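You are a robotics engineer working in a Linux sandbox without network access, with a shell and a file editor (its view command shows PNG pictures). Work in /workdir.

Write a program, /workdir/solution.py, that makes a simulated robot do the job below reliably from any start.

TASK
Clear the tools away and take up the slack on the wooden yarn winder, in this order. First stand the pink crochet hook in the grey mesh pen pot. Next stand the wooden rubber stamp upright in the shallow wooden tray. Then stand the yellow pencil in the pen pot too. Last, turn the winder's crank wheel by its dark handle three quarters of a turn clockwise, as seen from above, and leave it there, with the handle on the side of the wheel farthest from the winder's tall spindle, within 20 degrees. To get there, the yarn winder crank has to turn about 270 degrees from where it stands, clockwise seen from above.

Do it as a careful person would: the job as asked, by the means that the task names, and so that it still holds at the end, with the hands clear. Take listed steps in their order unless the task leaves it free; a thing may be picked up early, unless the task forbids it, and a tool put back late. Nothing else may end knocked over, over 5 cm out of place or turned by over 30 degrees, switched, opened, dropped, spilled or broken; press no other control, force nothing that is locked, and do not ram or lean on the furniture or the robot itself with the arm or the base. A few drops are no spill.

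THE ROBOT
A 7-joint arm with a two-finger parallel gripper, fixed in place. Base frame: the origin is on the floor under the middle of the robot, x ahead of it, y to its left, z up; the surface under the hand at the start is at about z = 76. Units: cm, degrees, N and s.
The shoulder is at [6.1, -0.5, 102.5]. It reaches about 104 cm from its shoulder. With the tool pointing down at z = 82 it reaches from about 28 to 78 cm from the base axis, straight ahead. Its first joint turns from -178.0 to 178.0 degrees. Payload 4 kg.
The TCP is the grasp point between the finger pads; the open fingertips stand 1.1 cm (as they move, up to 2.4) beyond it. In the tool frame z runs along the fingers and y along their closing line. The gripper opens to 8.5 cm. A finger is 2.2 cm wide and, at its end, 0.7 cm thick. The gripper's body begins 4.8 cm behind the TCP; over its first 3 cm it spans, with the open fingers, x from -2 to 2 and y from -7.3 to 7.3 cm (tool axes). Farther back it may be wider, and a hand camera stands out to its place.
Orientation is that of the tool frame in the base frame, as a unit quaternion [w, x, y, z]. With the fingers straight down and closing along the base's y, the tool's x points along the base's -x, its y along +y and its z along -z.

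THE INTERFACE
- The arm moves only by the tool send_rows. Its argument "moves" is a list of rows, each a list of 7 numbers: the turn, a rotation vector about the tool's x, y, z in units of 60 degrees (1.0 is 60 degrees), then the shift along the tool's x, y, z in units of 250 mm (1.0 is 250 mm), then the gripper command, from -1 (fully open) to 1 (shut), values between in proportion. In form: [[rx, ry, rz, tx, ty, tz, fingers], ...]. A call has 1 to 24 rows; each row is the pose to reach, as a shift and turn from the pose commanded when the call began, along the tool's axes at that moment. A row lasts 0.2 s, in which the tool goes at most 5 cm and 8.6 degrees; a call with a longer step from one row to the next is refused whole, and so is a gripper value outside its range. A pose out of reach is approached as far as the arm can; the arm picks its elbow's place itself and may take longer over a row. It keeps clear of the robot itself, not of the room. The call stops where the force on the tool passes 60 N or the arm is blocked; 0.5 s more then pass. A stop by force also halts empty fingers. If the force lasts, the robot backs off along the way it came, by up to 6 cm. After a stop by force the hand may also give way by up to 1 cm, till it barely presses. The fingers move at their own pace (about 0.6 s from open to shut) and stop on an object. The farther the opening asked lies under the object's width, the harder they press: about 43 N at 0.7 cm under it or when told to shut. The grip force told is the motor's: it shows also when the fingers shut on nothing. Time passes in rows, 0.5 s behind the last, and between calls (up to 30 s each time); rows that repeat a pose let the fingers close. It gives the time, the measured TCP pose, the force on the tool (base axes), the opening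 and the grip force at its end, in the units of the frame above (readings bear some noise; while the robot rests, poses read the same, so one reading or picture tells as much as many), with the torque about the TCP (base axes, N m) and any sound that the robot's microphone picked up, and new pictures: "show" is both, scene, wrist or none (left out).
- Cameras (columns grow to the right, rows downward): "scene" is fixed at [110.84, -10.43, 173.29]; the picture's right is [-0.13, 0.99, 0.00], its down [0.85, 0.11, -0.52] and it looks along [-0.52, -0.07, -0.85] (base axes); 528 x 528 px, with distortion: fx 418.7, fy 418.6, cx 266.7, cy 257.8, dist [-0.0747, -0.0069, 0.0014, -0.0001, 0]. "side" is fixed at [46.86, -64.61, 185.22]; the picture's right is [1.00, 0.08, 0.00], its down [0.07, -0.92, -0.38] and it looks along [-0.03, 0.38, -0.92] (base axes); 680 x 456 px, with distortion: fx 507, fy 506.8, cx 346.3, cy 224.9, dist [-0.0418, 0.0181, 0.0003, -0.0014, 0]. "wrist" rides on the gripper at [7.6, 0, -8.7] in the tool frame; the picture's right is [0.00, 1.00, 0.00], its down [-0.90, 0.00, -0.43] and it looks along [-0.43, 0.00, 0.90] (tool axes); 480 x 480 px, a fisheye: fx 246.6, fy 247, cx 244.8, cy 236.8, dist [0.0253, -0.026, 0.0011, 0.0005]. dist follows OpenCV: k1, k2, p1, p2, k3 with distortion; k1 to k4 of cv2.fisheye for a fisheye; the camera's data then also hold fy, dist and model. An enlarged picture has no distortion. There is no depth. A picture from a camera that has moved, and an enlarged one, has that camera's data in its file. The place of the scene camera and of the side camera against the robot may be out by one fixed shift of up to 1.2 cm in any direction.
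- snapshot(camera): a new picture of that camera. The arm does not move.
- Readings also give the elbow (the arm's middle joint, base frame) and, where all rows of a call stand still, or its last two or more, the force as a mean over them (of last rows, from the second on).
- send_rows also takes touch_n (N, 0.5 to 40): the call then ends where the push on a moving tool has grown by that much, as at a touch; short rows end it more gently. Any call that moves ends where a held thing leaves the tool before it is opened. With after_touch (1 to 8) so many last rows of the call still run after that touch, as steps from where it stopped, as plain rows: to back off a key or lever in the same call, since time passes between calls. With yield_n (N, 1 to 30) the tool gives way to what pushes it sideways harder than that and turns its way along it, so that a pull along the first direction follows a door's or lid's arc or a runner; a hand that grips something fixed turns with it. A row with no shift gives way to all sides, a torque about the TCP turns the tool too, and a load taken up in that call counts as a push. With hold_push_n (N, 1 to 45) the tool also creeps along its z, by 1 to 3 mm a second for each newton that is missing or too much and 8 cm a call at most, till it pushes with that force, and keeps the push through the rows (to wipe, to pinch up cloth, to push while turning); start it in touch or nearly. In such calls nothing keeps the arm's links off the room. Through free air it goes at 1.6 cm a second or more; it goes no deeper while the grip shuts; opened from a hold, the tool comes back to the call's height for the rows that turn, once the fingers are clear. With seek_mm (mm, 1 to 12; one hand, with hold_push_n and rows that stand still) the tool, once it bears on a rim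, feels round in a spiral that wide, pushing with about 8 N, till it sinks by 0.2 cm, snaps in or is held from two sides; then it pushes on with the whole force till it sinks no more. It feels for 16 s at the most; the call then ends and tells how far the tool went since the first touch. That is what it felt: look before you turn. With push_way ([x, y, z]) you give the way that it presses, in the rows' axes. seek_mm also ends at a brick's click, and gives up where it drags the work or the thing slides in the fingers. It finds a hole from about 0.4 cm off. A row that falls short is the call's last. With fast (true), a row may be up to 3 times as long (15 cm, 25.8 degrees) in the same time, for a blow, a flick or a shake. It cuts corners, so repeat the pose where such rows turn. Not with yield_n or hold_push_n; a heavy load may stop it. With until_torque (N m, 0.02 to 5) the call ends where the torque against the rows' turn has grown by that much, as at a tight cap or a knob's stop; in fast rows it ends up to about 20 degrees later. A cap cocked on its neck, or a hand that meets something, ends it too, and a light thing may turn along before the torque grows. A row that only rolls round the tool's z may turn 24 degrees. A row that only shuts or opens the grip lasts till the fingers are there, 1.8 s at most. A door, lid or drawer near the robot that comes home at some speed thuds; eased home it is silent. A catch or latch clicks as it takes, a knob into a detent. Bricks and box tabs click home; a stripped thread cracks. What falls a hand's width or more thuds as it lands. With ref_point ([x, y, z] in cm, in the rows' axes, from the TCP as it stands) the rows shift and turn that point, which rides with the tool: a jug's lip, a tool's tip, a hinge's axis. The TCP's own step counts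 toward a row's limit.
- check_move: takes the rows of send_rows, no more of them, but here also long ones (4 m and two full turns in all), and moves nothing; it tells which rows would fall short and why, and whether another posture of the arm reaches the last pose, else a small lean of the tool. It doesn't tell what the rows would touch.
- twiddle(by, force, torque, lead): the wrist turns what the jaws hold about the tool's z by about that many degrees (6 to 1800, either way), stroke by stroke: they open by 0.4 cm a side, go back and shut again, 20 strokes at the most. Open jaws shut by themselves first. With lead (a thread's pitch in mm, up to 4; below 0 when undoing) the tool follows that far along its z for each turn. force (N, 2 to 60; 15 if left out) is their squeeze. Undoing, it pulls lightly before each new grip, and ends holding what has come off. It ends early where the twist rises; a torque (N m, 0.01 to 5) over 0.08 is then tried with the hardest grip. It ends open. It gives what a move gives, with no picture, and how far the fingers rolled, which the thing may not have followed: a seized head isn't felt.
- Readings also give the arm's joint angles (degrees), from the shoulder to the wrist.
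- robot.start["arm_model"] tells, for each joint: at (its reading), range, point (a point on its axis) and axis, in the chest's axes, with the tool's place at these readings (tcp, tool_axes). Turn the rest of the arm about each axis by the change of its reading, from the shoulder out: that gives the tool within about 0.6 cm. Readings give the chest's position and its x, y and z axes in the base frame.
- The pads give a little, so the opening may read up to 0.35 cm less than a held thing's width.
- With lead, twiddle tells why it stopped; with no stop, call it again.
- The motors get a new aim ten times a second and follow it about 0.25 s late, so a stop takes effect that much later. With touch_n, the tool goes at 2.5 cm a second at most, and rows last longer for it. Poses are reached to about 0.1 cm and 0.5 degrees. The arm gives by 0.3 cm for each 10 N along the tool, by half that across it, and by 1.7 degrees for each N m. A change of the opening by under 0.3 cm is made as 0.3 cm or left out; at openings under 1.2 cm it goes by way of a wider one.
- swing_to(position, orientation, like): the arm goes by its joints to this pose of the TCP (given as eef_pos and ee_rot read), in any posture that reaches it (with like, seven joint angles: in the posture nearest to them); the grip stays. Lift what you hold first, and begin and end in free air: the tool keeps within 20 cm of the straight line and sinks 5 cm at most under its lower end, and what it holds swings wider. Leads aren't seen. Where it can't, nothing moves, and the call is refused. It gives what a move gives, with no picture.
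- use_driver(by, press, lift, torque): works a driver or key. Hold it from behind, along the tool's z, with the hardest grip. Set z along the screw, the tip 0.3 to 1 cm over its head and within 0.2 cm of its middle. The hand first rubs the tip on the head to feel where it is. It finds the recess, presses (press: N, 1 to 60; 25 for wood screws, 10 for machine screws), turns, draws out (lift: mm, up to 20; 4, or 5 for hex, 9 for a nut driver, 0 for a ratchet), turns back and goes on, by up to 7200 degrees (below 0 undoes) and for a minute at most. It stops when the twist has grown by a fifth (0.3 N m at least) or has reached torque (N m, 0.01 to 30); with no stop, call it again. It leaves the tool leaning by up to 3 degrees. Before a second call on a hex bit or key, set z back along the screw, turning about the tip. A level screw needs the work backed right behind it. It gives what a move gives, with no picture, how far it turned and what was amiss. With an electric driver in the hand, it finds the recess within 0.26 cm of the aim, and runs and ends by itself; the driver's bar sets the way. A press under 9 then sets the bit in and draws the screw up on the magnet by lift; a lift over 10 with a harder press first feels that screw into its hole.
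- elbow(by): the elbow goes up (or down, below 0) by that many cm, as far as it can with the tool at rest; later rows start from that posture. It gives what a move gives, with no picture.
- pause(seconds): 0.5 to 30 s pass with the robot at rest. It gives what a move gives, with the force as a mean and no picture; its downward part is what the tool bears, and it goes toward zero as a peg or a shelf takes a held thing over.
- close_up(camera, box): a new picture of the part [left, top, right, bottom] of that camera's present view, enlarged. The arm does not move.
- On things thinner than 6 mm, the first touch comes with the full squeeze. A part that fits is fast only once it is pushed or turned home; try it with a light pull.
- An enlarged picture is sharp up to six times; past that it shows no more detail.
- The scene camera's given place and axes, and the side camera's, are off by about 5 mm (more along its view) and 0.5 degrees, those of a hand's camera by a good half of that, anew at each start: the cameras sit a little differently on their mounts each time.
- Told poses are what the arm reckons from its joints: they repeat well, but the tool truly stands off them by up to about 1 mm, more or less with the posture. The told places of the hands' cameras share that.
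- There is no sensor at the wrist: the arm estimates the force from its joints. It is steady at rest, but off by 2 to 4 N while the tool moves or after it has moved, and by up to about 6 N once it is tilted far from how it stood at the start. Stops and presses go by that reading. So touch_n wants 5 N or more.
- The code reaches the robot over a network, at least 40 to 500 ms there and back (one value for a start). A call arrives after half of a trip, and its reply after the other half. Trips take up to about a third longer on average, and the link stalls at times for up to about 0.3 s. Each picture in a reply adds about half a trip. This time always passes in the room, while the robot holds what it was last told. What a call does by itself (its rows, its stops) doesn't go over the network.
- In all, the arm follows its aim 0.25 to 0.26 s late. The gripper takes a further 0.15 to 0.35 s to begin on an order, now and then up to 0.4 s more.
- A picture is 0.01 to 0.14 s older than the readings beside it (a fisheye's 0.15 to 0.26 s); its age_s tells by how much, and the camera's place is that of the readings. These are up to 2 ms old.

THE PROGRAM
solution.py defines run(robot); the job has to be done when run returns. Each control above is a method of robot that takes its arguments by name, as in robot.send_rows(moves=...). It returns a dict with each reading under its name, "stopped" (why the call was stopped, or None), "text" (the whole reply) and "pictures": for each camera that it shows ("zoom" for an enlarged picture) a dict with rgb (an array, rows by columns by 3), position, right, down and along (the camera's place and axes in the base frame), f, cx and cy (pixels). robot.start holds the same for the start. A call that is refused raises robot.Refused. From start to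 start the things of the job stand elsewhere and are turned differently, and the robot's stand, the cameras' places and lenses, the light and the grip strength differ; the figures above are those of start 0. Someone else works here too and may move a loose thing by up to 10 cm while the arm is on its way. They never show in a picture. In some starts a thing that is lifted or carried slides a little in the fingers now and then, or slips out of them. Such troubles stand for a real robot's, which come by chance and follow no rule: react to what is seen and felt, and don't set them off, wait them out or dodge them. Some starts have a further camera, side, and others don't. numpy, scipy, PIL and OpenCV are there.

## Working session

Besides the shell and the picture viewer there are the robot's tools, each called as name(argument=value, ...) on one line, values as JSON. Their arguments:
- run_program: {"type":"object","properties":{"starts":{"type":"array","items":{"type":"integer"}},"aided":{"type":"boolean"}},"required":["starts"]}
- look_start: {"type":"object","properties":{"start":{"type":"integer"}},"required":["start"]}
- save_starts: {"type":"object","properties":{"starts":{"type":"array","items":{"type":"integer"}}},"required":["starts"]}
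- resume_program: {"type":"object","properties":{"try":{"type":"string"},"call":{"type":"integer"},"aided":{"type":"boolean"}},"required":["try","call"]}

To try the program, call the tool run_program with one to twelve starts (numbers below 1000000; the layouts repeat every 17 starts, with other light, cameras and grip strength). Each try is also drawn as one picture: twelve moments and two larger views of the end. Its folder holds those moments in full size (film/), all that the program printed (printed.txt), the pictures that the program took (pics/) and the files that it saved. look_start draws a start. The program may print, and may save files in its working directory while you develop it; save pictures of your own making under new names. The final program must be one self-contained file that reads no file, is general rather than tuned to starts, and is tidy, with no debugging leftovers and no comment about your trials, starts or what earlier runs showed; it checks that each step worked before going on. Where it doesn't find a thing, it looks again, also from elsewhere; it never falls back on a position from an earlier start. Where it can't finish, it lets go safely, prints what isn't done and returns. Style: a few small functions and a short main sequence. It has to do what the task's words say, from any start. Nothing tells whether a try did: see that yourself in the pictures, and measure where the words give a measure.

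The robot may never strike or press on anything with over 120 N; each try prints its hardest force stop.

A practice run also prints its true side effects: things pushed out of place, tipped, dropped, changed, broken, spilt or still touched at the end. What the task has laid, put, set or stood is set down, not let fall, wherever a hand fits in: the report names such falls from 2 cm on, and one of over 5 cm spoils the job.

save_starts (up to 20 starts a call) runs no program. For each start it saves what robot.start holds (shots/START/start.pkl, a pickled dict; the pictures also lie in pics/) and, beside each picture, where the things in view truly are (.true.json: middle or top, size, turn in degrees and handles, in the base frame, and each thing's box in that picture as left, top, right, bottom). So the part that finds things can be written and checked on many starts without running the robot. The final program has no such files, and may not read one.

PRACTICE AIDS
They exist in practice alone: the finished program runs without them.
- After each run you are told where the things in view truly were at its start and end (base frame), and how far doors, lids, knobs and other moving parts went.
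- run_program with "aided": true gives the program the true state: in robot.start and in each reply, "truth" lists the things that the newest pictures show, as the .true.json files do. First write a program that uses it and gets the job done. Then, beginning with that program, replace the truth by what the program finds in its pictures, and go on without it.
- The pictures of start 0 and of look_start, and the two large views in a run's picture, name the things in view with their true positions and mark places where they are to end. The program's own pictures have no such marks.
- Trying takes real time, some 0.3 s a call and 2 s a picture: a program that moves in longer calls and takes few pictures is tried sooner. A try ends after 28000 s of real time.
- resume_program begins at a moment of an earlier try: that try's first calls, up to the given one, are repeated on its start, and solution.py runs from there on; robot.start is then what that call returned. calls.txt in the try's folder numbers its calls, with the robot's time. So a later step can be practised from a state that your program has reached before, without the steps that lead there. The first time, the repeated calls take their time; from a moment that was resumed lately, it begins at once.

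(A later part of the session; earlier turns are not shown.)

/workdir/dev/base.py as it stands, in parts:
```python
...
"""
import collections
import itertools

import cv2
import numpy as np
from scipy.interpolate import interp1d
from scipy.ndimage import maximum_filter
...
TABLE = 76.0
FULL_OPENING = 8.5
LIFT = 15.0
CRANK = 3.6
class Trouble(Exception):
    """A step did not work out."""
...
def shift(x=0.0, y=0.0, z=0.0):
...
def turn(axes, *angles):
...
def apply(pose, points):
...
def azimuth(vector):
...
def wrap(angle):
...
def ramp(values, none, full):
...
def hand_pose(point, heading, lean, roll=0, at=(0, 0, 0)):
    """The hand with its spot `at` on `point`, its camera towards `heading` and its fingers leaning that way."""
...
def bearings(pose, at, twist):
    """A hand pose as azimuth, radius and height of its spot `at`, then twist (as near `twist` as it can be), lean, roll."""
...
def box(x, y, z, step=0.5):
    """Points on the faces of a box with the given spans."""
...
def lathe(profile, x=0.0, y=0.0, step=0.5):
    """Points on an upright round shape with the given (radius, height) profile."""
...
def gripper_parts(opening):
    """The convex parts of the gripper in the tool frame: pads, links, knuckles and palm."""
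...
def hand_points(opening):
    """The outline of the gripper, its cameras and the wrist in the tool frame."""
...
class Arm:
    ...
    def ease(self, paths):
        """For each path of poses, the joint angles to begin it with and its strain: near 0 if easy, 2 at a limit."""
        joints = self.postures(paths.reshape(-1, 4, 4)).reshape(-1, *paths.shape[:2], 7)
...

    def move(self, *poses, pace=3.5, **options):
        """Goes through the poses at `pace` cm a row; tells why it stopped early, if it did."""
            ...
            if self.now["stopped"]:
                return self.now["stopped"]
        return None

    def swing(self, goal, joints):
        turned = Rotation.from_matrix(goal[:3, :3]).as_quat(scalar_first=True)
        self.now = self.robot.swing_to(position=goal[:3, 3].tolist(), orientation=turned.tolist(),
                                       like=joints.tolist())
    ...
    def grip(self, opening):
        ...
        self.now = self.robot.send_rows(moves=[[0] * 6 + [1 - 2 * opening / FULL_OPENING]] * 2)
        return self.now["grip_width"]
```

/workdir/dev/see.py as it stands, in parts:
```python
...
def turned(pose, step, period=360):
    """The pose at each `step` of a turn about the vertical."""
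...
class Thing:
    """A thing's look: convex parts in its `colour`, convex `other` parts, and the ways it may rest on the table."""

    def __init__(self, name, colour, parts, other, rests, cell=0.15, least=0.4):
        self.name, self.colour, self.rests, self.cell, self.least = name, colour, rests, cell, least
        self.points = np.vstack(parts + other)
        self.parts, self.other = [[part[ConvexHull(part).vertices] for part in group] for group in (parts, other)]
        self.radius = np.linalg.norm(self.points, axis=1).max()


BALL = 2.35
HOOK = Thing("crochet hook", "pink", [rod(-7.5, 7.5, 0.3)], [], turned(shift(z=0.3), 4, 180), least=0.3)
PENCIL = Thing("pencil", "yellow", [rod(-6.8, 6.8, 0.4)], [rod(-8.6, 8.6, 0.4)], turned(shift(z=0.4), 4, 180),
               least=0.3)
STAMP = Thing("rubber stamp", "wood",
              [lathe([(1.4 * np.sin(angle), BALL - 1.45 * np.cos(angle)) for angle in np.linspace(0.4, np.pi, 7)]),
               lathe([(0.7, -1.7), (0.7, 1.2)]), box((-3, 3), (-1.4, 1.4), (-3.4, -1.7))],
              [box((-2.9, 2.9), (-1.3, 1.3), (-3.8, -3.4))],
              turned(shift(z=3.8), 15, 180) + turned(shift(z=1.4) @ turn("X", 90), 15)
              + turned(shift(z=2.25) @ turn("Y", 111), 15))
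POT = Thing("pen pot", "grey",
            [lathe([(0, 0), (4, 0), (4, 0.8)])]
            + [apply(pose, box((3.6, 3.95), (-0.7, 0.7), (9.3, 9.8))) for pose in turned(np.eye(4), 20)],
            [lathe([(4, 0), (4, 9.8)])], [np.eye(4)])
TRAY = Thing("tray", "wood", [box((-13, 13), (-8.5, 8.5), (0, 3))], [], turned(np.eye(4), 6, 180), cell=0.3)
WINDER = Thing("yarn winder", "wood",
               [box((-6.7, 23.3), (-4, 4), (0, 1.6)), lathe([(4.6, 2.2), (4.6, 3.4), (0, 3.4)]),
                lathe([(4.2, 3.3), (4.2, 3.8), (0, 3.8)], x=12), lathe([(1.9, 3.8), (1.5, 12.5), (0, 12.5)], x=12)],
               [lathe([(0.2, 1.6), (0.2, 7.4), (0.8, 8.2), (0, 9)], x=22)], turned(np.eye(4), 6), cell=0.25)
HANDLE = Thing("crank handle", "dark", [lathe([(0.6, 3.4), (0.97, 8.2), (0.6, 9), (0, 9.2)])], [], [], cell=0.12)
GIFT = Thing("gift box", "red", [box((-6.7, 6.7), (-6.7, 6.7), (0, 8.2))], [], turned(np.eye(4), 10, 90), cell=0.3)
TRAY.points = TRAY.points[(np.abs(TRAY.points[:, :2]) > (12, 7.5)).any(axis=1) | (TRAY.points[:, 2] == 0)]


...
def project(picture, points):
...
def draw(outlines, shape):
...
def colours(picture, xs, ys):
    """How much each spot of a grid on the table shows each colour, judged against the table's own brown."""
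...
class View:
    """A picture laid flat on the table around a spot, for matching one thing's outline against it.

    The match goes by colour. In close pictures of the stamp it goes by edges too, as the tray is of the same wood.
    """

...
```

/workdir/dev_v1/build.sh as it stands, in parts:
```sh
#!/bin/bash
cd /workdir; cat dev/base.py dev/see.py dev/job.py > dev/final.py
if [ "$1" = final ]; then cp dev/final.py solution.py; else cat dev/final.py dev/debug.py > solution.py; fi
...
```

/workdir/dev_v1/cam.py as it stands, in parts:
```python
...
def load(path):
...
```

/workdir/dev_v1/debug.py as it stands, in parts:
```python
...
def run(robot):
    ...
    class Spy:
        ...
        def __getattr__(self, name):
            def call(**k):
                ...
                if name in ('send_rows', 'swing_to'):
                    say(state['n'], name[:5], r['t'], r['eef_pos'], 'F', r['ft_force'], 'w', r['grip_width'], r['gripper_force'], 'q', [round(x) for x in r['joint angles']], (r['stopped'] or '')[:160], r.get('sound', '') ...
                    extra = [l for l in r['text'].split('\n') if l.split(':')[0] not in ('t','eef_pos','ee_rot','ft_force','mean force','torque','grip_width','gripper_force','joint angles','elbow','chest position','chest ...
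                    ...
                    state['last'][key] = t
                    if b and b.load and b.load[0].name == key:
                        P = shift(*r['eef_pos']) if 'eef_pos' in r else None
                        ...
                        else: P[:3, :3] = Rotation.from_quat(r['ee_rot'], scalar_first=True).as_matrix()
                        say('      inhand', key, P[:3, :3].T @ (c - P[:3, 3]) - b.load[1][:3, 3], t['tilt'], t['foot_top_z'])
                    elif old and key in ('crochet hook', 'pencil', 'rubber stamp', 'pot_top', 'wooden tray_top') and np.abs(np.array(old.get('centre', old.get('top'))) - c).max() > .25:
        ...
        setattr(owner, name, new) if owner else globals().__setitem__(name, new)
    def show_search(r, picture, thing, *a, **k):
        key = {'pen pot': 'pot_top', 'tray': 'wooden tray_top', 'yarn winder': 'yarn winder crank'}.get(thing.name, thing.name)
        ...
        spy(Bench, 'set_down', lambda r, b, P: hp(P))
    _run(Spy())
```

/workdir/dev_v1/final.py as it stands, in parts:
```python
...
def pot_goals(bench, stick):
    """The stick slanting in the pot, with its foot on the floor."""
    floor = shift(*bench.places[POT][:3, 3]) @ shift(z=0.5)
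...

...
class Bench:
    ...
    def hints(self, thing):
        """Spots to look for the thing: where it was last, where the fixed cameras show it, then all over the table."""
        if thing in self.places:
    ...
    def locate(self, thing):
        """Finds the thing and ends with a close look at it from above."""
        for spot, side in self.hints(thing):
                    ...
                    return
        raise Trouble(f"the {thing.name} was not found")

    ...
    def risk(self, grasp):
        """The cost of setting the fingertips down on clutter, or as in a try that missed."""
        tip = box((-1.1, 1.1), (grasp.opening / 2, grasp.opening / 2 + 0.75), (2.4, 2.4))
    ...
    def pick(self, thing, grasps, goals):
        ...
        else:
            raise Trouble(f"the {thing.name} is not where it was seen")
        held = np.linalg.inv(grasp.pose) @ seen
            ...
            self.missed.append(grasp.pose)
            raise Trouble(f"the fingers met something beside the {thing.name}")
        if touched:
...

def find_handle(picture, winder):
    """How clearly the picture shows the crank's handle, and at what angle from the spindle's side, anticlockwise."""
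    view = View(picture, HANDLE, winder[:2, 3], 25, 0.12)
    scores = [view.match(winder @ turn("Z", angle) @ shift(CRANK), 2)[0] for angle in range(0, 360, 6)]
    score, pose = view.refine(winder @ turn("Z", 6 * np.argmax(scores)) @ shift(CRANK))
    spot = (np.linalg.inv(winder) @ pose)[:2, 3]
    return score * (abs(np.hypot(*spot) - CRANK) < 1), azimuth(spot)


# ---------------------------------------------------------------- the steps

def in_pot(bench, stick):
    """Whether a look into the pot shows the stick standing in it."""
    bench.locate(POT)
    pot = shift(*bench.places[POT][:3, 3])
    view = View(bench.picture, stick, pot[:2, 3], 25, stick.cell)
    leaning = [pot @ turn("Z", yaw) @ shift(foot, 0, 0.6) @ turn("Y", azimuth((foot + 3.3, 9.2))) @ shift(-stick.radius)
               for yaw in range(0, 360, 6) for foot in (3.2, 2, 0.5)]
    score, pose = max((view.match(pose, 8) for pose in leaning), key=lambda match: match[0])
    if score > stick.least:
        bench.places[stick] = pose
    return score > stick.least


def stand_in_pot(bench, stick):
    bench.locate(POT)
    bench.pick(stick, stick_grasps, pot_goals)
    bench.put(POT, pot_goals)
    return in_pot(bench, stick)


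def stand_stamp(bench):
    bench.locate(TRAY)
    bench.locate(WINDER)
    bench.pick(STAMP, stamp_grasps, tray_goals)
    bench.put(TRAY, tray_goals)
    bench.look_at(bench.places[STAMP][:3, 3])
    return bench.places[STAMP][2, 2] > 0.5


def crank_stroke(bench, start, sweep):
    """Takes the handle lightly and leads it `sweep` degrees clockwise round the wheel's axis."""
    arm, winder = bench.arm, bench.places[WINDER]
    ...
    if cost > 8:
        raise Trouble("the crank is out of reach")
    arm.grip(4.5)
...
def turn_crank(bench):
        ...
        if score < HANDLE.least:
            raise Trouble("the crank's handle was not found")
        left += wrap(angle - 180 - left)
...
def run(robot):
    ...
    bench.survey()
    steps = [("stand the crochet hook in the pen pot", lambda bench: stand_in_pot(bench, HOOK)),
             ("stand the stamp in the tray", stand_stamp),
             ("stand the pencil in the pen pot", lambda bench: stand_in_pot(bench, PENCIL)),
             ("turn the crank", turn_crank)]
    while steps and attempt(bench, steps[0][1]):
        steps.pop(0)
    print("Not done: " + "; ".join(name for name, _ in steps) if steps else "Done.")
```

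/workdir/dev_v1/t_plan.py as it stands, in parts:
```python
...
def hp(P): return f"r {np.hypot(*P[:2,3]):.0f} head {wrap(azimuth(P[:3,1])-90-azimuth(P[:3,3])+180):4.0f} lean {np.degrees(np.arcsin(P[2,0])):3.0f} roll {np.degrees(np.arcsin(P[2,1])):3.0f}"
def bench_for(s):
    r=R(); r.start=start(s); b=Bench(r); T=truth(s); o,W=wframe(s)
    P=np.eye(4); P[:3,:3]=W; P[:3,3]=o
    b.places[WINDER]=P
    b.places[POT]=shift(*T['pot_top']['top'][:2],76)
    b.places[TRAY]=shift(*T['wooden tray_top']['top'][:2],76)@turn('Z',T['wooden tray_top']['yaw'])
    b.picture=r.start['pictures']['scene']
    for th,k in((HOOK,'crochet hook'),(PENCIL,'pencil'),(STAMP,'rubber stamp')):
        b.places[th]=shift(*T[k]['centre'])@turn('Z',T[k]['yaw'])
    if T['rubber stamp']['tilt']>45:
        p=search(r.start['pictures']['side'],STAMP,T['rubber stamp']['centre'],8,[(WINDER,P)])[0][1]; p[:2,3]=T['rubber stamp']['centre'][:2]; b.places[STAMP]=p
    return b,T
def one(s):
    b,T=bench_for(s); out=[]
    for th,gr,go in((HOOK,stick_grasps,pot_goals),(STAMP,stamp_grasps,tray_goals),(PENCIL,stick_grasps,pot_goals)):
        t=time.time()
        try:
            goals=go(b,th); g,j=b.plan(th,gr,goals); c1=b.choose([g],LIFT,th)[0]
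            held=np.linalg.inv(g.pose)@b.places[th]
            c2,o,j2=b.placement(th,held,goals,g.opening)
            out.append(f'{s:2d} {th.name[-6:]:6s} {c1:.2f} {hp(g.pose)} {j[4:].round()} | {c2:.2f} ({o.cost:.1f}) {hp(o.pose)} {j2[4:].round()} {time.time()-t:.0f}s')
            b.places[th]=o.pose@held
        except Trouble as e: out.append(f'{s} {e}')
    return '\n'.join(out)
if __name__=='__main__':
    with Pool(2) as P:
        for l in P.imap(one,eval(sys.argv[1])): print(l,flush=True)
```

```bash
cd /workdir; python3 - <<'EOF'
s=open('dev/see.py').read()
s=s.replace('''    def __init__(self, name, colour, parts, other, rests, cell=0.15, least=0.4):
        self.name, self.colour, self.rests, self.cell, self.least = name, colour, rests, cell, least
        self.points = np.vstack(parts + other)
''','''    def __init__(self, name, colour, parts, other, rests, cell=0.15, least=0.35, walls=None):
        self.name, self.colour, self.rests, self.cell, self.least = name, colour, rests, cell, least
        self.points = np.vstack(walls or parts + other)
''')
s=s.replace('''            [lathe([(4, 0), (4, 9.8)])], [np.eye(4)])
TRAY = Thing("tray", "wood", [box((-13, 13), (-8.5, 8.5), (0, 3))], [], turned(np.eye(4), 6, 180), cell=0.3)''','''            [lathe([(4, 0), (4, 9.8)])], [np.eye(4)], walls=[lathe([(4, 0), (4, 9.8), (3.7, 9.8)])])
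TRAY = Thing("tray", "wood", [box((-13, 13), (-8.5, 8.5), (0, 3))], [], turned(np.eye(4), 6, 180), cell=0.3,
             walls=[wall * [side, side, 1] for side in (1, -1)
                    for wall in (box((12.2, 13), (-8.5, 8.5), (0, 3)), box((-13, 13), (7.7, 8.5), (0, 3)))])''')
s=s.replace('''TRAY.points = TRAY.points[(np.abs(TRAY.points[:, :2]) > (12, 7.5)).any(axis=1) | (TRAY.points[:, 2] == 0)]
''','')
s+='''

def find_handle(picture, winder):
    """How clearly the picture shows the crank's handle, and at what angle from the spindle's side, anticlockwise."""
    view = View(picture, HANDLE, winder[:2, 3], 25)
    circle = [winder @ pose for pose in turned(shift(CRANK), 6)]
    score, pose = view.refine(max(circle, key=lambda pose: view.match(pose, 2)[0]))
    spot = (np.linalg.inv(winder) @ pose)[:2, 3]
    return score * (abs(np.hypot(*spot) - CRANK) < 1), azimuth(spot)


def find(picture, thing, centre, reach, covers=()):
    """The pose at which the picture shows the thing, or None. The handle tells the winder's two ends apart."""
    score, pose = search(picture, thing, centre, reach, covers)
    if score < thing.least:
        return None
    if thing is WINDER:
        ways = [(score, pose), View(picture, thing, pose[:2, 3], 45).refine(pose @ shift(16.6) @ turn("Z", 180))]
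        pose = max(ways, key=lambda way: way[0] + find_handle(picture, way[1])[0])[1]
    return pose


def find_standing(pictures, stick, pot):
    """The best score that all the pictures give to the stick leaning in the pot, and its pose."""
    views = [View(picture, stick, pot[:2, 3], 35) for picture in pictures]

    def leaning(x, y, towards):
        way = np.array([3.3 * np.cos(towards / 3.3) - x, 3.3 * np.sin(towards / 3.3) - y, 9.2])
        return (shift(*pot[:3, 3]) @ shift(x, y, 0.6) @ turn("ZY", azimuth(way), azimuth((np.hypot(*way[:2]), -way[2])))
                @ shift(stick.radius))

    def misfit(guess):
        return max(-view.match(leaning(*guess), 3)[0] for view in views) + max(np.hypot(*guess[:2]) - 3.4, 0)

    feet = [foot for foot in itertools.product(np.linspace(-3.2, 3.2, 5), repeat=2) if np.hypot(*foot) < 3.6]
    guess = min(([*foot, towards] for foot in feet for towards in np.arange(0, 20.7, 0.8)), key=misfit)
    best = minimize(misfit, guess, method="Nelder-Mead",
                    options={"initial_simplex": guess + np.vstack([np.zeros(3), 0.6 * np.eye(3)]), "xatol": 0.05})
    return -best.fun, leaning(*best.x)
'''
open('dev/see.py','w').write(s)
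s=open('dev/base.py').read()
s=s.replace("import collections\nimport itertools","import collections\nimport contextlib\nimport heapq\nimport itertools").replace("LIFT = 15.0","LIFT = 12.0")
s=s.replace('''                return self.now["stopped"]
        return None
''','''                return self.now["stopped"]
        error = np.linalg.inv(poses[-1]) @ self.pose
        if np.linalg.norm(error[:3, 3]) > 1.5 or Rotation.from_matrix(error[:3, :3]).magnitude() > 0.1:
            return "the arm fell short"
        return None
''')
open('dev/base.py','w').write(s)
EOF
cat > dev/job.py <<'EOF'


# ---------------------------------------------------------------- grasps and goals

Option = collections.namedtuple("Option", "cost pose opening width", defaults=[None])
Load = collections.namedtuple("Load", "thing held grasp joints")
SET_ASIDE = 3.0


def stick_grasps(stick, pose):
    """Leaning grasps near either end, with the fingers' lowest corner on the table."""
    ends = [pose @ turn("Z", flip) @ shift(2.6 - stick.radius) for flip in (0, 180)]
    return [Option(cost, hand_pose((*end[:2, 3], TABLE), azimuth(end[:3, 0]), lean, at=(-1.1, 0, 2.4)), 3.0, 0.75)
            for end in ends for lean, cost in ((25, 0), (15, 0.3), (35, 0.2))]


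def pot_goals(bench, stick):
    """The stick slanting in the pot, with its foot on the floor."""
    floor = shift(*bench.places[POT][:3, 3]) @ shift(z=0.5)
    return [(cost + 0.1 * abs(aside), floor @ turn("Z", yaw) @ shift(slant / 12, aside) @ turn("Y", 90 - slant)
             @ shift(-stick.radius) @ turn("Z", flip))
            for yaw, flip, aside in itertools.product(range(0, 360, 10), (0, 180), (0, 1.2, -1.2))
            for slant, cost in ((20, 0), (10, 0.3))]


def pinch(cost, hand, opening, width, rest):
    """The grasp of what lies at the origin of `hand`, as deep as the table allows, unless `rest` is in the way."""
    tips = apply(hand, box((-1.1, 1.1), (-opening / 2 - 0.75, opening / 2 + 0.75), (2.4, 2.4), 9))
    back = max((TABLE + 0.15 - tips[:, 2].min()) / -hand[2, 2], 0.9)
    hand = hand @ shift(z=-back)
    x, y, z = apply(np.linalg.inv(hand), rest).T
    blocked = (np.abs(x) < 1.3) & (np.abs(y) > width / 2 - 0.2) & (np.abs(y) < opening / 2 + 1.5) & (z < 2.7)
    return [] if blocked.any() or back > 1.95 else [Option(cost + max(back - 1.5, 0), hand, opening, width)]


def stamp_grasps(stamp, pose):
    """Grasps of the stamp by its ball and, if it lies, by either end of its block."""
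    standing, points, heights = pose[2, 2] > 0.5, apply(pose, stamp.points), stamp.points[:, 2]
    leans, rolls = ((0, 15, 30, 45), (0,)) if standing else (range(-45, 46, 15), (0, 15, -15))
    grasps = []
    for heading, lean, roll in itertools.product(range(0, 360, 10), leans, rolls):
        hand = hand_pose(apply(pose, (0, 0, BALL)), heading, lean, roll)
        grasps += pinch(abs(lean) / 200 + abs(roll) / 50, hand, 5.0 if standing else 4.4, 2.8, points[heights < 0.8])
    for end, angle, side in itertools.product((2.2, -2.2), range(0, 360, 15), (90, -90)):
        hand = pose @ shift(end, 0, -2.75) @ turn("ZX", angle, side)
        if hand[2, 2] < -0.7:
            grasps += pinch(0.3, hand, 3.8, 2.1, points[heights > -1.5])
    return grasps


def tray_goals(bench, stamp):
    """The stamp upright in the tray. A lying one may be set aside instead, on open table with its ball this way."""
    floor, pose = bench.places[TRAY] @ shift(z=0.3), bench.places[stamp]
    goals = [(np.hypot(x / 7, y / 2.5) / 4, floor @ shift(x, y, 3.8) @ turn("Z", yaw))
             for x in (0, -3.5, 3.5, -7, 7) for y in (0, -2.5, 2.5) for yaw in range(0, 360, 15)]
    if pose[2, 2] < 0.5:
        for cost, spot in bench.open_spots(stamp):
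            goals += [(SET_ASIDE + cost + (yaw / 90) ** 2, shift(*spot[:2]) @ turn("Z", yaw + azimuth(-spot))
                       @ turn("Z", -azimuth(pose[:3, 2])) @ shift(*-pose[:2, 3]) @ pose) for yaw in range(-90, 91, 30)]
    return goals


# ---------------------------------------------------------------- working at the table

class Bench:
    """The arm, what it holds, and where the things were last seen."""

    def __init__(self, robot):
        self.robot, self.arm = robot, Arm(robot)
        self.places, self.missed = {}, []
        self.load = self.picture = self.dropped = None
        self.cameras = [camera for camera in ("scene", "side") if camera in robot.start["pictures"]]
        for camera, thing in itertools.product(self.cameras, (WINDER, TRAY, POT, GIFT, HOOK, PENCIL, STAMP)):
            if thing not in self.places:
                self.note(robot.start["pictures"][camera], thing, (20, 0), 90)

    # looking

    def snap(self):
        """Takes a wrist picture, with the gripper blacked out."""
        picture = self.robot.snapshot(camera="wrist")["pictures"]["wrist"]
        parts = [project(picture, apply(self.arm.pose, part)).T for part in gripper_parts(self.arm.now["grip_width"])]
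        self.picture = {**picture, "rgb": picture["rgb"] * (draw(parts, picture["rgb"].shape[:2]) == 0)[..., None]}

    def covers(self, picture, thing):
        """The wooden things that could be taken for the stamp."""
        wooden = (WINDER,) if picture is self.picture else (WINDER, TRAY)
        return [(cover, self.places[cover]) for cover in wooden if cover in self.places and thing is STAMP]

    def note(self, picture, thing, centre, reach):
        """Notes where the picture shows the thing; tells whether it does."""
        pose = find(picture, thing, centre, reach, self.covers(picture, thing))
        if pose is not None:
            self.places[thing] = pose
        return pose is not None

    def middle(self, thing):
        return apply(self.places[thing], thing.points).mean(axis=0)

    def match_again(self, thing):
        """The thing's pose in the last wrist picture, near where it was, or None."""
        pose = self.places[thing]
        view = View(self.picture, thing, pose[:2, 3], 25 + thing.radius, self.covers(self.picture, thing))
        score, seen = view.refine(pose)
        return seen if score > thing.least else None

    def confirm(self, thing):
        """Looks at the thing from where the hand is, to see that it still is where it was."""
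        self.snap()
        seen = self.match_again(thing)
        if seen is None or np.linalg.norm((seen - self.places[thing])[:3, 3]) > 1.3:
            raise Trouble(f"the {thing.name} is not where it was")

    def look_at(self, spot, side=0):
        """Brings the wrist camera over the spot and takes a picture; tells whether it could."""
        options = [Option(abs(lean - 10) / 100 + abs(yaw) / 200,
                          hand_pose((*spot[:2], TABLE), azimuth(spot) + side + yaw, lean, at=(1.5, 0, 27)),
                          self.arm.opening) for yaw in (0, 30, -30) for lean in (0, 10, 20, 30, 40, 50)]
        for _, option, joints in self.rank(options):
            with contextlib.suppress(Trouble):
                self.travel(option.pose, joints)
            if np.abs(joints - self.arm.now["joint angles"]).max() > 20:
                self.check(self.arm.swing(option.pose, joints))
            self.snap()
            return True
        return False

    def hints(self, thing):
        """Spots to look for the thing: where it was last, where the fixed cameras show it, then all over the table."""
        if thing in self.places:
            yield self.middle(thing)
        for camera in self.cameras:
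            if self.note(self.robot.snapshot(camera=camera)["pictures"][camera], thing, (20, 0), 90):
                yield self.middle(thing)
        centre = np.mean([pose[:3, 3] for pose in self.places.values()] or [self.arm.pose[:3, 3]], axis=0)
        for radius, yaw in itertools.product((50, 78), (0, -20, -40, 20, 40)):
            yield apply(turn("Z", azimuth(centre) + yaw), (radius, 0, TABLE))

    def locate(self, thing):
        """Finds the thing and ends with a close look at it from above."""
        for spot in self.hints(thing):
            for reach in (18, 8):
                if not self.look_at(spot):
                    break
                if thing is STAMP and WINDER in self.places and (seen := self.match_again(WINDER)) is not None:
                    self.places[WINDER] = seen
                if not self.note(self.picture, thing, spot, reach):
                    break
                if np.hypot(*(self.middle(thing) - spot)[:2]) < 6:
                    return
                spot = self.middle(thing)
        raise Trouble(f"the {thing.name} was not found")

    # planning

    def obstacles(self, but=None):
        return np.vstack([np.zeros((1, 3))] + [apply(pose, thing.points) for thing, pose in self.places.items()
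                                               if thing is not but])

    def open_spots(self, thing):
        """The best few spots of bare table between the things, each with a cost."""
        others, spots = cKDTree(self.obstacles(thing)), []
        for (a, b), part in itertools.product(itertools.combinations(self.places, 2), (0.25, 0.5, 0.75)):
            spot = self.middle(a) * part + self.middle(b) * (1 - part)
            xs, ys = spot[:2, None] + np.arange(-7, 7, 0.4)
            pictures = [self.picture] + [self.robot.start["pictures"][camera] for camera in self.cameras]
            clutter = min(colours(picture, xs, ys)["clutter"].mean() for picture in pictures)
            spots.append((4 * clutter + max(13 - others.query(spot)[0], 0) / 3 + abs(np.hypot(*spot[:2]) - 62) / 20, spot))
        return sorted(spots, key=lambda spot: spot[0])[:4]

    def risk(self, grasp):
        """The cost of setting the fingertips down on clutter, or as in a try that missed."""
        tip = box((-1.1, 1.1), (grasp.opening / 2, grasp.opening / 2 + 0.75), (2.4, 2.4))
        tips = apply(grasp.pose, np.vstack([tip, tip * [1, -1, 1]]))
        again = sum(np.abs((grasp.pose - pose)[:3] * [4, 4, 4, 1]).max() < 1.5 for pose in self.missed)
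        return again + self.clutter(tips[:, 1::-1]).mean() * (tips[:, 2].min() < TABLE + 1.5)

    def rank(self, options, but=None, held=None):
        """The hand poses that are in reach and clear of things from above, cheapest first: (cost, option, joints)."""
        heights = (LIFT, 8, 5, 2.5, 1, 0) if but else (0,)
        paths = np.array([[shift(z=height) @ option.pose for height in heights] for option in options])
        joints, strain = self.arm.ease(paths)
        obstacles = cKDTree(self.obstacles(but))
        queue = sorted((option.cost + strain[index], False, index) for index, option in enumerate(options))
        while queue and queue[0][0] < 10:
            cost, checked, index = heapq.heappop(queue)
            if checked:
                yield cost, options[index], joints[index]
                continue
            hand = hand_points(options[index].opening)
            if apply(paths[index, -1], hand)[:, 2].min() > TABLE - 0.1:
                cost += crowding(obstacles, hand, paths[index])
                if held is not None:
                    cost += crowding(obstacles, apply(held, but.points), paths[index], 0.3)
                heapq.heappush(queue, (cost, True, index))

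    def plan(self, thing, grasps, goals):
        """The best way to take the thing and set it down: (grasp, its joints, hand at the goal, its joints)."""
        pose, best, tried = self.places[thing], (np.inf, None), set()
        xs, ys = pose[:2, 3:] + np.arange(-12, 12, 0.2)
        self.clutter = RegularGridInterpolator((ys, xs), colours(self.picture, xs, ys)["clutter"])
        options = [grasp._replace(cost=grasp.cost + self.risk(grasp)) for grasp in grasps]
        for cost, grasp, joints in self.rank(options, thing):
            held = np.linalg.inv(grasp.pose) @ pose
            kind = tuple(np.round(4 * held[:3, 2]))
            if cost > best[0]:
                break
            if kind in tried:
                continue
            tried.add(kind)
            ends = [Option(extra, goal @ np.linalg.inv(held), grasp.opening) for extra, goal in goals
                    if cost + extra < best[0]]
            ends = [end for end in ends if end.pose[2, 2] < -0.25]
            for extra, end, end_joints in itertools.islice(self.rank(ends, thing, held), bool(ends)):
                best = min(best, (cost + extra, (grasp, joints, end, end_joints)), key=lambda plan: plan[0])
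        if best[1] is None:
            raise Trouble(f"there is no safe way to move the {thing.name}")
        return best[1]

    def routes(self, goal, joints):
        """Ways to the goal, or to just above it, that keep the hand and its load clear of things but no higher."""
        points, at, margin = hand_points(self.arm.opening), np.zeros(3), 4
        if self.load:
            points = np.vstack([points, apply(self.load.held, self.load.thing.points)])
            at, margin = self.load.held[:3, 3], 1.7
        ground, obstacles = np.full((400, 400), TABLE + 1.8), self.obstacles()
        np.maximum.at(ground, tuple(np.int32(obstacles[:, :2].T + 200)), obstacles[:, 2])
        ground = maximum_filter(ground, 5)
        first, last = bearings(self.arm.pose, at, self.arm.now["joint angles"][6]), bearings(goal, at, joints[6])
        part = np.linspace(0, 1, 31)
        for bulge, (begin, end) in itertools.product((0, 7, -7, 14), ((0.4, 0.8), (0.1, 0.7), (0, 1))):
            tilt = ramp(part, begin, end)
            way = first + np.c_[part, part, part, ramp(part, 0, end), tilt, tilt] * (last - first)
            way[:, 1] += bulge * np.sin(np.pi * part)
            poses = [turn("Z", yaw) @ hand_pose((radius, 0, z), *angles, at=at) for yaw, radius, z, *angles in way]
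            spots = np.array([apply(pose, points).T for pose in poses])
            lifts = (ground[np.int32(spots[:, 0] + 200), np.int32(spots[:, 1] + 200)] + margin - spots[:, 2]).max(axis=1)
            lifts = maximum_filter(lifts.clip(0), 3)
            yield ((way[:, 2] + lifts).mean() / 5 + abs(bulge) / 25,
                   [shift(z=lift) @ pose for lift, pose in zip(lifts, poses)])

    # moving

    def check(self, stopped):
        if self.load and self.arm.now["grip_width"] < 0.2:
            self.dropped = self.load.thing
            self.places[self.dropped], self.load = shift(*(self.arm.pose @ self.load.held)[:2, 3], TABLE), None
            raise Trouble(f"the {self.dropped.name} slipped out")
        if stopped:
            raise Trouble(stopped)

    def travel(self, goal, joints):
        costs, routes = zip(*self.routes(goal, joints))
        self.check(self.arm.move(*routes[np.argmin(costs + self.arm.ease(np.array(routes))[1])]))

    def pick(self, thing, grasp, joints):
        self.arm.grip(grasp.opening)
        self.missed.append(grasp.pose)
        self.travel(shift(z=LIFT) @ grasp.pose, joints)
        self.confirm(thing)
        self.check(self.arm.move(shift(z=4) @ grasp.pose, pace=2.5))
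        if self.arm.move(shift(z=0 if thing is STAMP else -0.8) @ grasp.pose, pace=0.5, touch_n=6):
            self.arm.move(shift(z=0.1) @ self.arm.pose)
        if self.arm.pose[2, 3] > grasp.pose[2, 3] + 2:
            raise Trouble(f"the fingers met something beside the {thing.name}")
        if abs(self.arm.grip(0) - grasp.width) > 0.4:
            raise Trouble(f"the fingers did not close on the {thing.name}")
        if thing is not STAMP:
            self.confirm(thing)
        self.missed.pop()
        self.load = Load(thing, np.linalg.inv(grasp.pose) @ self.places.pop(thing), grasp, joints)

    def put(self, pose, joints, target=None):
        """Carries the load to where the hand has this pose, lowers it till it stands, and lets it go."""
        self.travel(pose, joints)
        if target:
            self.confirm(target)
        for _ in range(2):
            if self.arm.pose[2, 3] > pose[2, 3] + 1:
                self.arm.move(shift(z=-1.5) @ pose, pace=0.5, touch_n=5)
                self.check(None)
        if self.arm.pose[2, 3] > pose[2, 3] + 2:
            raise Trouble(f"the {self.load.thing.name} met something on its way down")
        if target:
            self.snap(); self.match_again(target)
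        load, self.load, self.dropped = self.load, None, None
        self.places[load.thing] = self.arm.pose @ load.held
        self.arm.grip(load.grasp.opening)
        back = shift(z=3) @ self.arm.pose @ shift(z=-3)
        self.check(self.arm.move(back, pace=1) or self.arm.move(shift(z=8) @ back))

    def transfer(self, thing, target, grasps, goals):
        grasp, joints, end, end_joints = self.plan(thing, grasps(thing, self.places[thing]), goals(self, thing))
        self.pick(thing, grasp, joints)
        self.put(end.pose, end_joints, target if end.cost < SET_ASIDE else None)

    def let_go(self):
        """Puts back what the hand holds, opens the fingers and lifts them clear."""
        if self.load:
            self.put(self.load.grasp.pose, self.load.joints)
        if self.arm.opening < 2:
            self.arm.grip(self.arm.now["grip_width"] + 2.5)
        if self.arm.pose[2, 3] < TABLE + LIFT:
            self.arm.move(shift(z=LIFT) @ self.arm.pose, pace=2)


def crowding(obstacles, points, poses, room=0.9):
    """A cost that rises steeply as the points come nearer than `room` to the obstacles at any of the poses."""
    gap = obstacles.query(np.vstack([apply(pose, points) for pose in poses]), distance_upper_bound=4)[0].min()
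    return np.exp((room - gap) / 0.35)


# ---------------------------------------------------------------- the steps
# Each one looks first: it tells that its part of the job is done, or else works at it.

def stands_in_pot(bench, stick):
    """Whether two looks from different sides show the stick standing in the pot."""
    pot, above = bench.places[POT], bench.picture
    if find_standing([above], stick, pot)[0] < stick.least:
        return False
    bench.look_at(apply(turn("Z", -10), pot[:3, 3]) * [0.9, 0.9, 1])
    score, pose = find_standing([above, bench.picture], stick, pot)
    if score > stick.least:
        bench.places[stick] = pose
    return score > stick.least


def stand_in_pot(bench, stick):
    bench.locate(POT)
    if stands_in_pot(bench, stick):
        return True
    bench.locate(stick)
    bench.transfer(stick, POT, stick_grasps, pot_goals)
    return False


def stand_in_tray(bench, stamp):
    bench.locate(TRAY)
    bench.locate(stamp)
    pose = np.linalg.inv(bench.places[TRAY]) @ bench.places[stamp]
    if pose[2, 2] > 0.9 and abs(pose[0, 3]) < 10 and abs(pose[1, 3]) < 5.5 and bench.dropped is not stamp:
        return True
    bench.transfer(stamp, TRAY, stamp_grasps, tray_goals)
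    return False


def crank_stroke(bench, start, sweep):
    """Takes the handle lightly and leads it `sweep` degrees clockwise round the wheel's axis."""
    arm, winder, obstacles = bench.arm, bench.places[WINDER], cKDTree(bench.obstacles())
    arc = [apply(winder @ turn("Z", angle), (CRANK, 0, 7.6)) for angle in np.linspace(start, start - sweep, 16)]
    choices = []
    for heading, lean in itertools.product(range(-60, 61, 20), (0, 10, 20, 30, 40)):
        way = [hand_pose(spot, azimuth(winder[:2, 3]) + heading, lean, at=(0, 0, 1)) for spot in arc]
        path = [shift(z=8) @ way[0], *way, shift(z=8) @ way[-1]]
        (joints,), (strain,) = arm.ease(np.array([path]))
        choices.append((strain + lean / 100 + crowding(obstacles, hand_points(4.5), path), joints, path))
    cost, joints, path = min(choices, key=lambda choice: choice[0])
    if cost > 8:
        raise Trouble("the crank is out of reach")
    arm.grip(4.5)
    bench.travel(path[0], joints)
    bench.check(arm.move(shift(z=4) @ path[1]) or arm.move(path[1], pace=0.5, touch_n=8))
    arm.grip(1.6)
    aside = shift(y=np.clip(np.dot(arm.now["ft_force"], arm.pose[:3, 1]) / 50, -0.5, 0.5))
    bench.check(arm.move(*[pose @ aside for pose in path[1:-1]], pace=0.4))
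    arm.grip(4.5)
    bench.check(arm.move(path[-1], pace=2))


def turn_crank(bench, winder):
    bench.locate(winder)
    score, angle = find_handle(bench.picture, bench.places[winder])
    if score < HANDLE.least:
        raise Trouble("the crank's handle was not found")
    left = (angle - 135) % 360 - 45
    if abs(left) < 9:
        return True
    crank_stroke(bench, angle, left / np.ceil(abs(left) / 110))
    return False


def finish(bench, step, thing):
    """Works at a step till a look shows it done; tells whether that came about."""
    for _ in range(10):
        try:
            bench.let_go()
            if step(bench, thing):
                return True
        except (Trouble, bench.robot.Refused) as trouble:
            print(trouble)
    return False


def run(robot):
    bench = Bench(robot)
    steps = [("stand the crochet hook in the pen pot", stand_in_pot, HOOK),
             ("stand the stamp in the tray", stand_in_tray, STAMP),
             ("stand the pencil in the pen pot", stand_in_pot, PENCIL),
             ("turn the crank", turn_crank, WINDER)]
    while steps and finish(bench, *steps[0][1:]):
        steps.pop(0)
    with contextlib.suppress(Trouble, robot.Refused):
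        bench.let_go()
    print("Not done: " + "; ".join(step[0] for step in steps) if steps else "Done.")
EOF
sed -i 's/from scipy.interpolate import interp1d/from scipy.interpolate import RegularGridInterpolator, interp1d/' dev/base.py
python3 - <<'EOF'
s=open('/workdir/dev/debug.py').read()
a=s.index('    def show_search'); b=s.index('    _run(Spy())')
s=s[:a]+'''    def err(thing, pose):
        key = {'pen pot': 'pot_top', 'tray': 'wooden tray_top', 'yarn winder': 'yarn winder crank'}.get(thing.name, thing.name)
        t = state['last'].get(key)
        return '[0 0]' if not t else pose[:2, 3] - np.array(t.get('pivot', t.get('centre', t.get('top'))))[:2]
    def show_search(r, picture, thing, *a, **k):
        if r[1] is None: return thing.name + ' none'
        return f"{thing.name} {r[0]:.2f} {r[1][:3,3]} yaw {azimuth(r[1][:3,0]):.0f} up {r[1][2,2]:.1f} err {err(thing, r[1])}"
    def hp(P): return f"{P[:3,3]} head {wrap(azimuth(P[:3,1])+90-azimuth(P[:3,3])):.0f} lean {np.degrees(np.arcsin(P[2,0])):.0f} roll {np.degrees(np.arcsin(P[2,1])):.0f}"
    def show_again(r, b, thing):
        pose = b.places[thing]
        score, seen = state['refined']
        return f"{thing.name} {score:.2f} moved {np.linalg.norm((seen - pose)[:3, 3]):.1f} err {err(thing, seen)}"
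    if not globals().get('_spied'):
        globals()['_spied'] = True
        spy(None, 'search', show_search)
        spy(View, 'refine', lambda r, *a: state.update(refined=r))
        spy(None, 'find_handle', lambda r, *a: f'{r[0]:.2f} {r[1]:.1f}')
        spy(None, 'find_standing', lambda r, p, s, *a: f'{s.name} {len(p)} {r[0]:.2f} {r[1][:3,3]} err {err(s, r[1])}')
        spy(Bench, 'let_go', lambda r, b, *a: state.update(bench=b))
        spy(Bench, 'match_again', show_again)
        spy(Bench, 'plan', lambda r, *a: f'{hp(r[0].pose)} w {r[0].width} cost {r[0].cost:.2f} q {r[1].round()} -> {hp(r[2].pose)} cost {r[2].cost:.2f} q {r[3].round()}')
        spy(Bench, 'put', lambda r, b, P, *a: 'set_down ' + hp(P))
    _print = print
    globals()['print'] = lambda *a, **k: (_print(*a, **k), 'file' in k or _print('     note', *a, file=log, flush=True))
    try:
        _run(Spy())
    finally:
        del globals()['print']
'''
s=s.replace("b.load[0].name","b.load.thing.name").replace("b.load[1]","b.load.held")
open('/workdir/dev/debug.py','w').write(s)
s=open('/workdir/dev/t_plan.py').read()
a=s.index('def bench_for'); b=s.index("if __name__")
s=s[:a]+'''def bench_for(s):
    r=R(); r.start=start(s); b=Bench.__new__(Bench); b.robot=r; b.arm=Arm(r); b.places={}; b.missed=[]; b.load=None; b.cameras=['scene','side']
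    T=truth(s); o,W=wframe(s)
    P=np.eye(4); P[:3,:3]=W; P[:3,3]=o
    b.places[WINDER]=P; b.places[GIFT]=P@shift(23,-14)
    b.places[POT]=shift(*T['pot_top']['top'][:2],76)
    b.places[TRAY]=shift(*T['wooden tray_top']['top'][:2],76)@turn('Z',T['wooden tray_top']['yaw'])
    b.picture=r.start['pictures']['scene']
    for th,k in((HOOK,'crochet hook'),(PENCIL,'pencil'),(STAMP,'rubber stamp')):
        b.places[th]=shift(*T[k]['centre'])@turn('Z',T[k]['yaw'])
    if T['rubber stamp']['tilt']>45:
        p=search(r.start['pictures']['side'],STAMP,T['rubber stamp']['centre'],8,[(WINDER,P)])[1]; p[:2,3]=T['rubber stamp']['centre'][:2]; b.places[STAMP]=p
    return b,T
def simulate(b,th,gr,go):
    t=time.time()
    g,j,e,j2=b.plan(th,gr(th,b.places[th]),go(b,th))
    c1=next(b.rank([g],th))[0]; held=np.linalg.inv(g.pose)@b.places[th]; c2=next(b.rank([e],th,held))[0]
    b.load=Load(th,held,g,j); b.places.pop(th)
    b.arm.now={**b.arm.now,'eef_pos':g.pose[:3,3],'ee_rot':Rotation.from_matrix(g.pose[:3,:3]).as_quat(scalar_first=True),'joint angles':j}; b.arm.opening=0
    t1=time.time(); costs,routes=zip(*b.routes(e.pose,j2)); st=b.arm.ease(np.array(routes))[1]; i=np.argmin(costs+st)
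    H=np.array([(p@held)[2,3]-76 for p in routes[i]])
    b.load=None; b.places[th]=e.pose@held
    return e.cost>=SET_ASIDE, f'{th.name[-6:]:6s} {c1:.1f} {hp(g.pose)} w{g.width} | {c2:.1f} {hp(e.pose)} | route {i} {st[i]:.1f} h {H[::5].round().astype(int)} {t1-t:.0f}s {time.time()-t1:.1f}s'
def one(s):
    b,T=bench_for(s); out=[]
    for th,gr,go in((HOOK,stick_grasps,pot_goals),(STAMP,stamp_grasps,tray_goals),(PENCIL,stick_grasps,pot_goals)):
        try:
            for k in range(3):
                again,line=simulate(b,th,gr,go); out.append(f'{s:2d} '+line)
                if not again: break
        except Trouble as e: out.append(f'{s} {e}')
    return '\\n'.join(out)
'''+s[b:]
open('/workdir/dev/t_plan.py','w').write(s)
EOF
dev/build.sh; OMP_NUM_THREADS=1 python3 dev/t_plan.py "range(17)" | sed 's/ roll  *-\?0//g'
```

```text
 0 t hook 0.7 r 56 head  165 lean  25 w0.75 | 0.4 r 81 head -138 lean -45 | route 0 0.4 h [ 4  4  5  7  9 19 19] 1s 0.0s
 0  stamp 0.3 r 64 head   30 lean  30 w2.8 | 0.1 r 85 head   23 lean  30 | route 2 0.1 h [ 9 18 15  7 20 20  9] 1s 0.0s
 0 pencil 0.6 r 59 head   53 lean  25 w0.75 | 1.5 r 82 head -127 lean -55 | route 6 0.4 h [ 4  4  4  7 11 20 24] 2s 0.0s
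 1 t hook 0.7 r 52 head -166 lean  25 w0.75 | 0.4 r 83 head  145 lean -45 | route 0 0.5 h [ 4  4  4  7  9 19 19] 0s 0.0s
 1  stamp 0.2 r 66 head  -65 lean  30 w2.8 | 0.1 r 79 head  -37 lean  30 | route 8 0.0 h [7 7 7 7 9 9 7] 1s 0.0s
 1 pencil 0.1 r 46 head  -80 lean  25 w0.75 | 1.6 r 83 head  134 lean -55 | route 1 0.4 h [ 4  6  9 11 12 20 23] 2s 0.0s
 2 t hook 0.5 r 49 head -177 lean  25 w0.75 | 0.5 r 92 head -146 lean -55 | route 2 0.3 h [ 4  6  7  9 10 12 19] 0s 0.0s
 2  stamp 0.3 r 70 head  -68 lean  45 w2.8 | 0.1 r 91 head  -36 lean  45 | route 8 0.0 h [7 7 7 7 8 9 7] 1s 0.0s
 2 pencil 0.1 r 57 head  -65 lean  25 w0.75 | 2.9 r 92 head -146 lean -55 | route 6 0.2 h [ 4  4  4  7 11 19 26] 1s 0.0s
 3 t hook 0.4 r 42 head  152 lean  25 w0.75 | 0.4 r 54 head -119 lean -45 | route 2 0.2 h [ 4  5  7  8  9 18 19] 1s 0.0s
 3  stamp 0.3 r 82 head   14 lean  30 w2.8 | 0.1 r 77 head   54 lean  30 | route 2 0.0 h [7 7 7 7 9 9 7] 0s 0.0s
 3 pencil 2.7 r 36 head    7 lean  15 w0.75 | 1.5 r 55 head -108 lean -65 | route 0 1.8 h [ 4  4  4 12 18 20 23] 1s 0.0s
 4 t hook 0.3 r 43 head   70 lean  25 w0.75 | 0.4 r 64 head  124 lean -45 | route 6 0.2 h [ 4  4  4  7  9 19 19] 1s 0.0s
 4  stamp 0.9 r 84 head   54 lean  45 w2.8 | 0.1 r 88 head   26 lean  45 | route 2 0.1 h [18 14  7  7  7  9  9] 0s 0.0s
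 4 pencil 0.2 r 49 head  157 lean  25 w0.75 | 1.1 r 62 head  -87 lean -45 | route 1 0.2 h [ 4  5  8 10 12 19 25] 2s 0.0s
 5 t hook 0.8 r 49 head  -28 lean  25 w0.75 | 0.4 r 71 head  131 lean -45 | route 8 0.4 h [ 4  5  7  8  9 17 19] 1s 0.0s
 5  stamp 0.2 r 74 head  -39 lean  15 w2.8 | 0.2 r 76 head    1 lean  15 | route 4 0.2 h [ 7 15 15  7  8  9  9] 0s 0.0s
 5 pencil 0.5 r 46 head  122 lean  25 w0.75 | 1.3 r 69 head  -91 lean -45 | route 1 0.5 h [ 4  5  8 10 12 20 24] 2s 0.0s
 6 t hook 0.1 r 47 head  -88 lean  25 w0.75 | 0.4 r 49 head -103 lean -45 | route 2 0.0 h [ 4  5  7  8 11 18 19] 1s 0.0s
 6  stamp 0.5 r 84 head   36 lean  45 w2.8 | 0.1 r 84 head  -50 lean  45 | route 1 0.3 h [ 9 18 15  7  7  9  7] 0s 0.0s
 6 pencil 0.5 r 54 head  155 lean  25 w0.75 | 0.9 r 48 head   99 lean -45 | route 6 0.5 h [ 4  4  4  7 18 20 24] 2s 0.0s
 7 t hook 0.9 r 50 head  156 lean  25 w0.75 | 0.4 r 73 head -122 lean -45 | route 1 0.1 h [ 4  5  7  9 11 19 19] 1s 0.0s
 7  stamp 0.5 r 76 head  -61 lean  45 w2.8 | 0.2 r 91 head   23 lean  45 | route 5 0.3 h [7 7 7 7 9 9 7] 0s 0.0s
 7 pencil 1.0 r 51 head   16 lean  15 w0.75 | 1.5 r 74 head -111 lean -65 | route 6 0.2 h [ 4  4  4  7 11 20 23] 1s 0.0s
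 8 t hook 0.1 r 49 head -135 lean  25 w0.75 | 0.5 r 49 head -103 lean -45 | route 0 0.1 h [ 4  4  6  7 10 19 19] 1s 0.0s
 8  stamp 0.2 r 77 head  -53 lean  30 w2.8 | 0.1 r 77 head  -54 lean  30 | route 2 0.0 h [7 7 7 7 8 9 7] 0s 0.0s
 8 pencil 0.6 r 51 head  144 lean  25 w0.75 | 0.9 r 48 head  100 lean -45 | route 6 0.2 h [12  4  4  7 10 20 25] 3s 0.0s
 9 t hook 0.6 r 46 head -177 lean  25 w0.75 | 0.4 r 70 head  130 lean -45 | route 0 0.4 h [ 4  4  4  8  9 19 19] 1s 0.0s
 9  stamp 0.2 r 64 head   72 lean  30 w2.8 | 0.1 r 82 head   37 lean  30 | route 2 0.0 h [ 7 15 20 15  8  9  9] 1s 0.0s
 9 pencil 0.5 r 48 head  147 lean  25 w0.75 | 1.4 r 69 head  -91 lean -45 | route 1 0.3 h [ 4  5  8 10 12 12 23] 2s 0.0s
10 t hook 0.5 r 55 head  -72 lean  25 w0.75 | 0.5 r 71 head  133 lean -45 | route 8 0.1 h [ 4  5  7  8  9 18 19] 1s 0.0s
10  stamp 0.2 r 75 head  -53 lean  30 w2.8 | 0.2 r 85 head  -10 lean  30 | route 2 0.0 h [ 7  9 12 13  9  9  7] 0s 0.0s
10 pencil 0.4 r 50 head -166 lean  25 w0.75 | 1.5 r 72 head  122 lean -55 | route 7 0.3 h [ 4  6  9 11 12 20 23] 2s 0.0s
11 t hook 1.3 r 45 head    6 lean  15 w0.75 | 0.6 r 41 head   92 lean -65 | route 0 0.6 h [ 4  4  4  7 18 19 19] 0s 0.0s
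11  stamp 0.1 r 70 head   47 lean  15 w2.8 | 0.1 r 72 head   34 lean  15 | route 1 0.0 h [7 7 7 7 7 9 7] 0s 0.0s
11 pencil 1.3 r 53 head -159 lean  35 w0.75 | 1.4 r 42 head  -88 lean -35 | route 3 0.4 h [ 4  4  4  7 10 18 26] 3s 0.0s
12 t hook 0.2 r 49 head  131 lean  25 w0.75 | 0.4 r 59 head  117 lean -45 | route 6 0.1 h [ 4  4  4  7  9 19 19] 1s 0.0s
12  stamp 0.2 r 82 head   43 lean  30 w2.8 | 0.1 r 77 head   49 lean  30 | route 2 0.0 h [ 9 14 14  7  7  9  7] 0s 0.0s
12 pencil 0.3 r 41 head  171 lean  25 w0.75 | 1.0 r 57 head  -85 lean -45 | route 1 0.2 h [ 4  5  8 10 12 20 25] 2s 0.0s
13 t hook 0.6 r 51 head -167 lean  25 w0.75 | 0.5 r 69 head  129 lean -45 | route 1 0.3 h [ 4  5  7  9 11 19 19] 1s 0.0s
13  stamp 0.2 r 71 head  -65 lean  30 w2.8 | 0.1 r 83 head  -16 lean  30 | route 4 0.0 h [7 7 7 7 8 9 9] 1s 0.0s
13 pencil 0.8 r 60 head  159 lean  25 w0.75 | 1.2 r 68 head  -92 lean -45 | route 7 0.3 h [ 4  5  8 10 12 19 24] 1s 0.0s
14 t hook 0.6 r 48 head  -40 lean  25 w0.75 | 0.4 r 77 head -132 lean -45 | route 0 0.5 h [ 4  4  4  7 11 19 19] 1s 0.0s
14  stamp 0.8 r 75 head   15 lean  15 w2.1 | 3.1 r 63 head  -92 lean  15 | route 7 0.0 h [15  5  5  5  5  5  5] 1s 0.0s
14  stamp 0.3 r 58 head  169 lean -15 w2.8 | 0.5 r 81 head   45 lean  72 roll -11 | route 0 0.2 h [5 5 5 7 9 9 9] 2s 0.0s
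14 pencil 0.3 r 47 head  141 lean  25 w0.75 | 1.6 r 77 head -121 lean -55 | route 7 0.2 h [ 4  6  9 11 12 14 24] 2s 0.0s
15 t hook 1.1 r 45 head -174 lean  15 w0.75 | 0.5 r 58 head  119 lean -65 | route 8 0.6 h [ 4  6  7  9 10 18 19] 0s 0.0s
15  stamp 0.2 r 70 head   72 lean  30 w2.8 | 0.1 r 79 head   48 lean  30 | route 0 0.0 h [7 7 7 8 9 9 7] 1s 0.0s
15 pencil 0.9 r 44 head -141 lean  35 w0.75 | 1.7 r 57 head  -81 lean -35 | route 2 0.7 h [ 4  6  7  9 10 18 25] 3s 0.0s
16 t hook 0.4 r 50 head -129 lean  25 w0.75 | 0.4 r 73 head  131 lean -45 | route 1 0.1 h [ 4  5  7  9 11 19 19] 1s 0.0s
16  stamp 0.2 r 68 head  -64 lean  30 w2.8 | 0.1 r 80 head  -34 lean  30 | route 4 0.0 h [ 7  7  9 15  8  9  7] 1s 0.0s
16 pencil 0.9 r 48 head -163 lean  35 w0.75 | 1.1 r 72 head -100 lean -35 | route 0 0.7 h [ 4  4  4  7 10 12 24] 2s 0.0s
```

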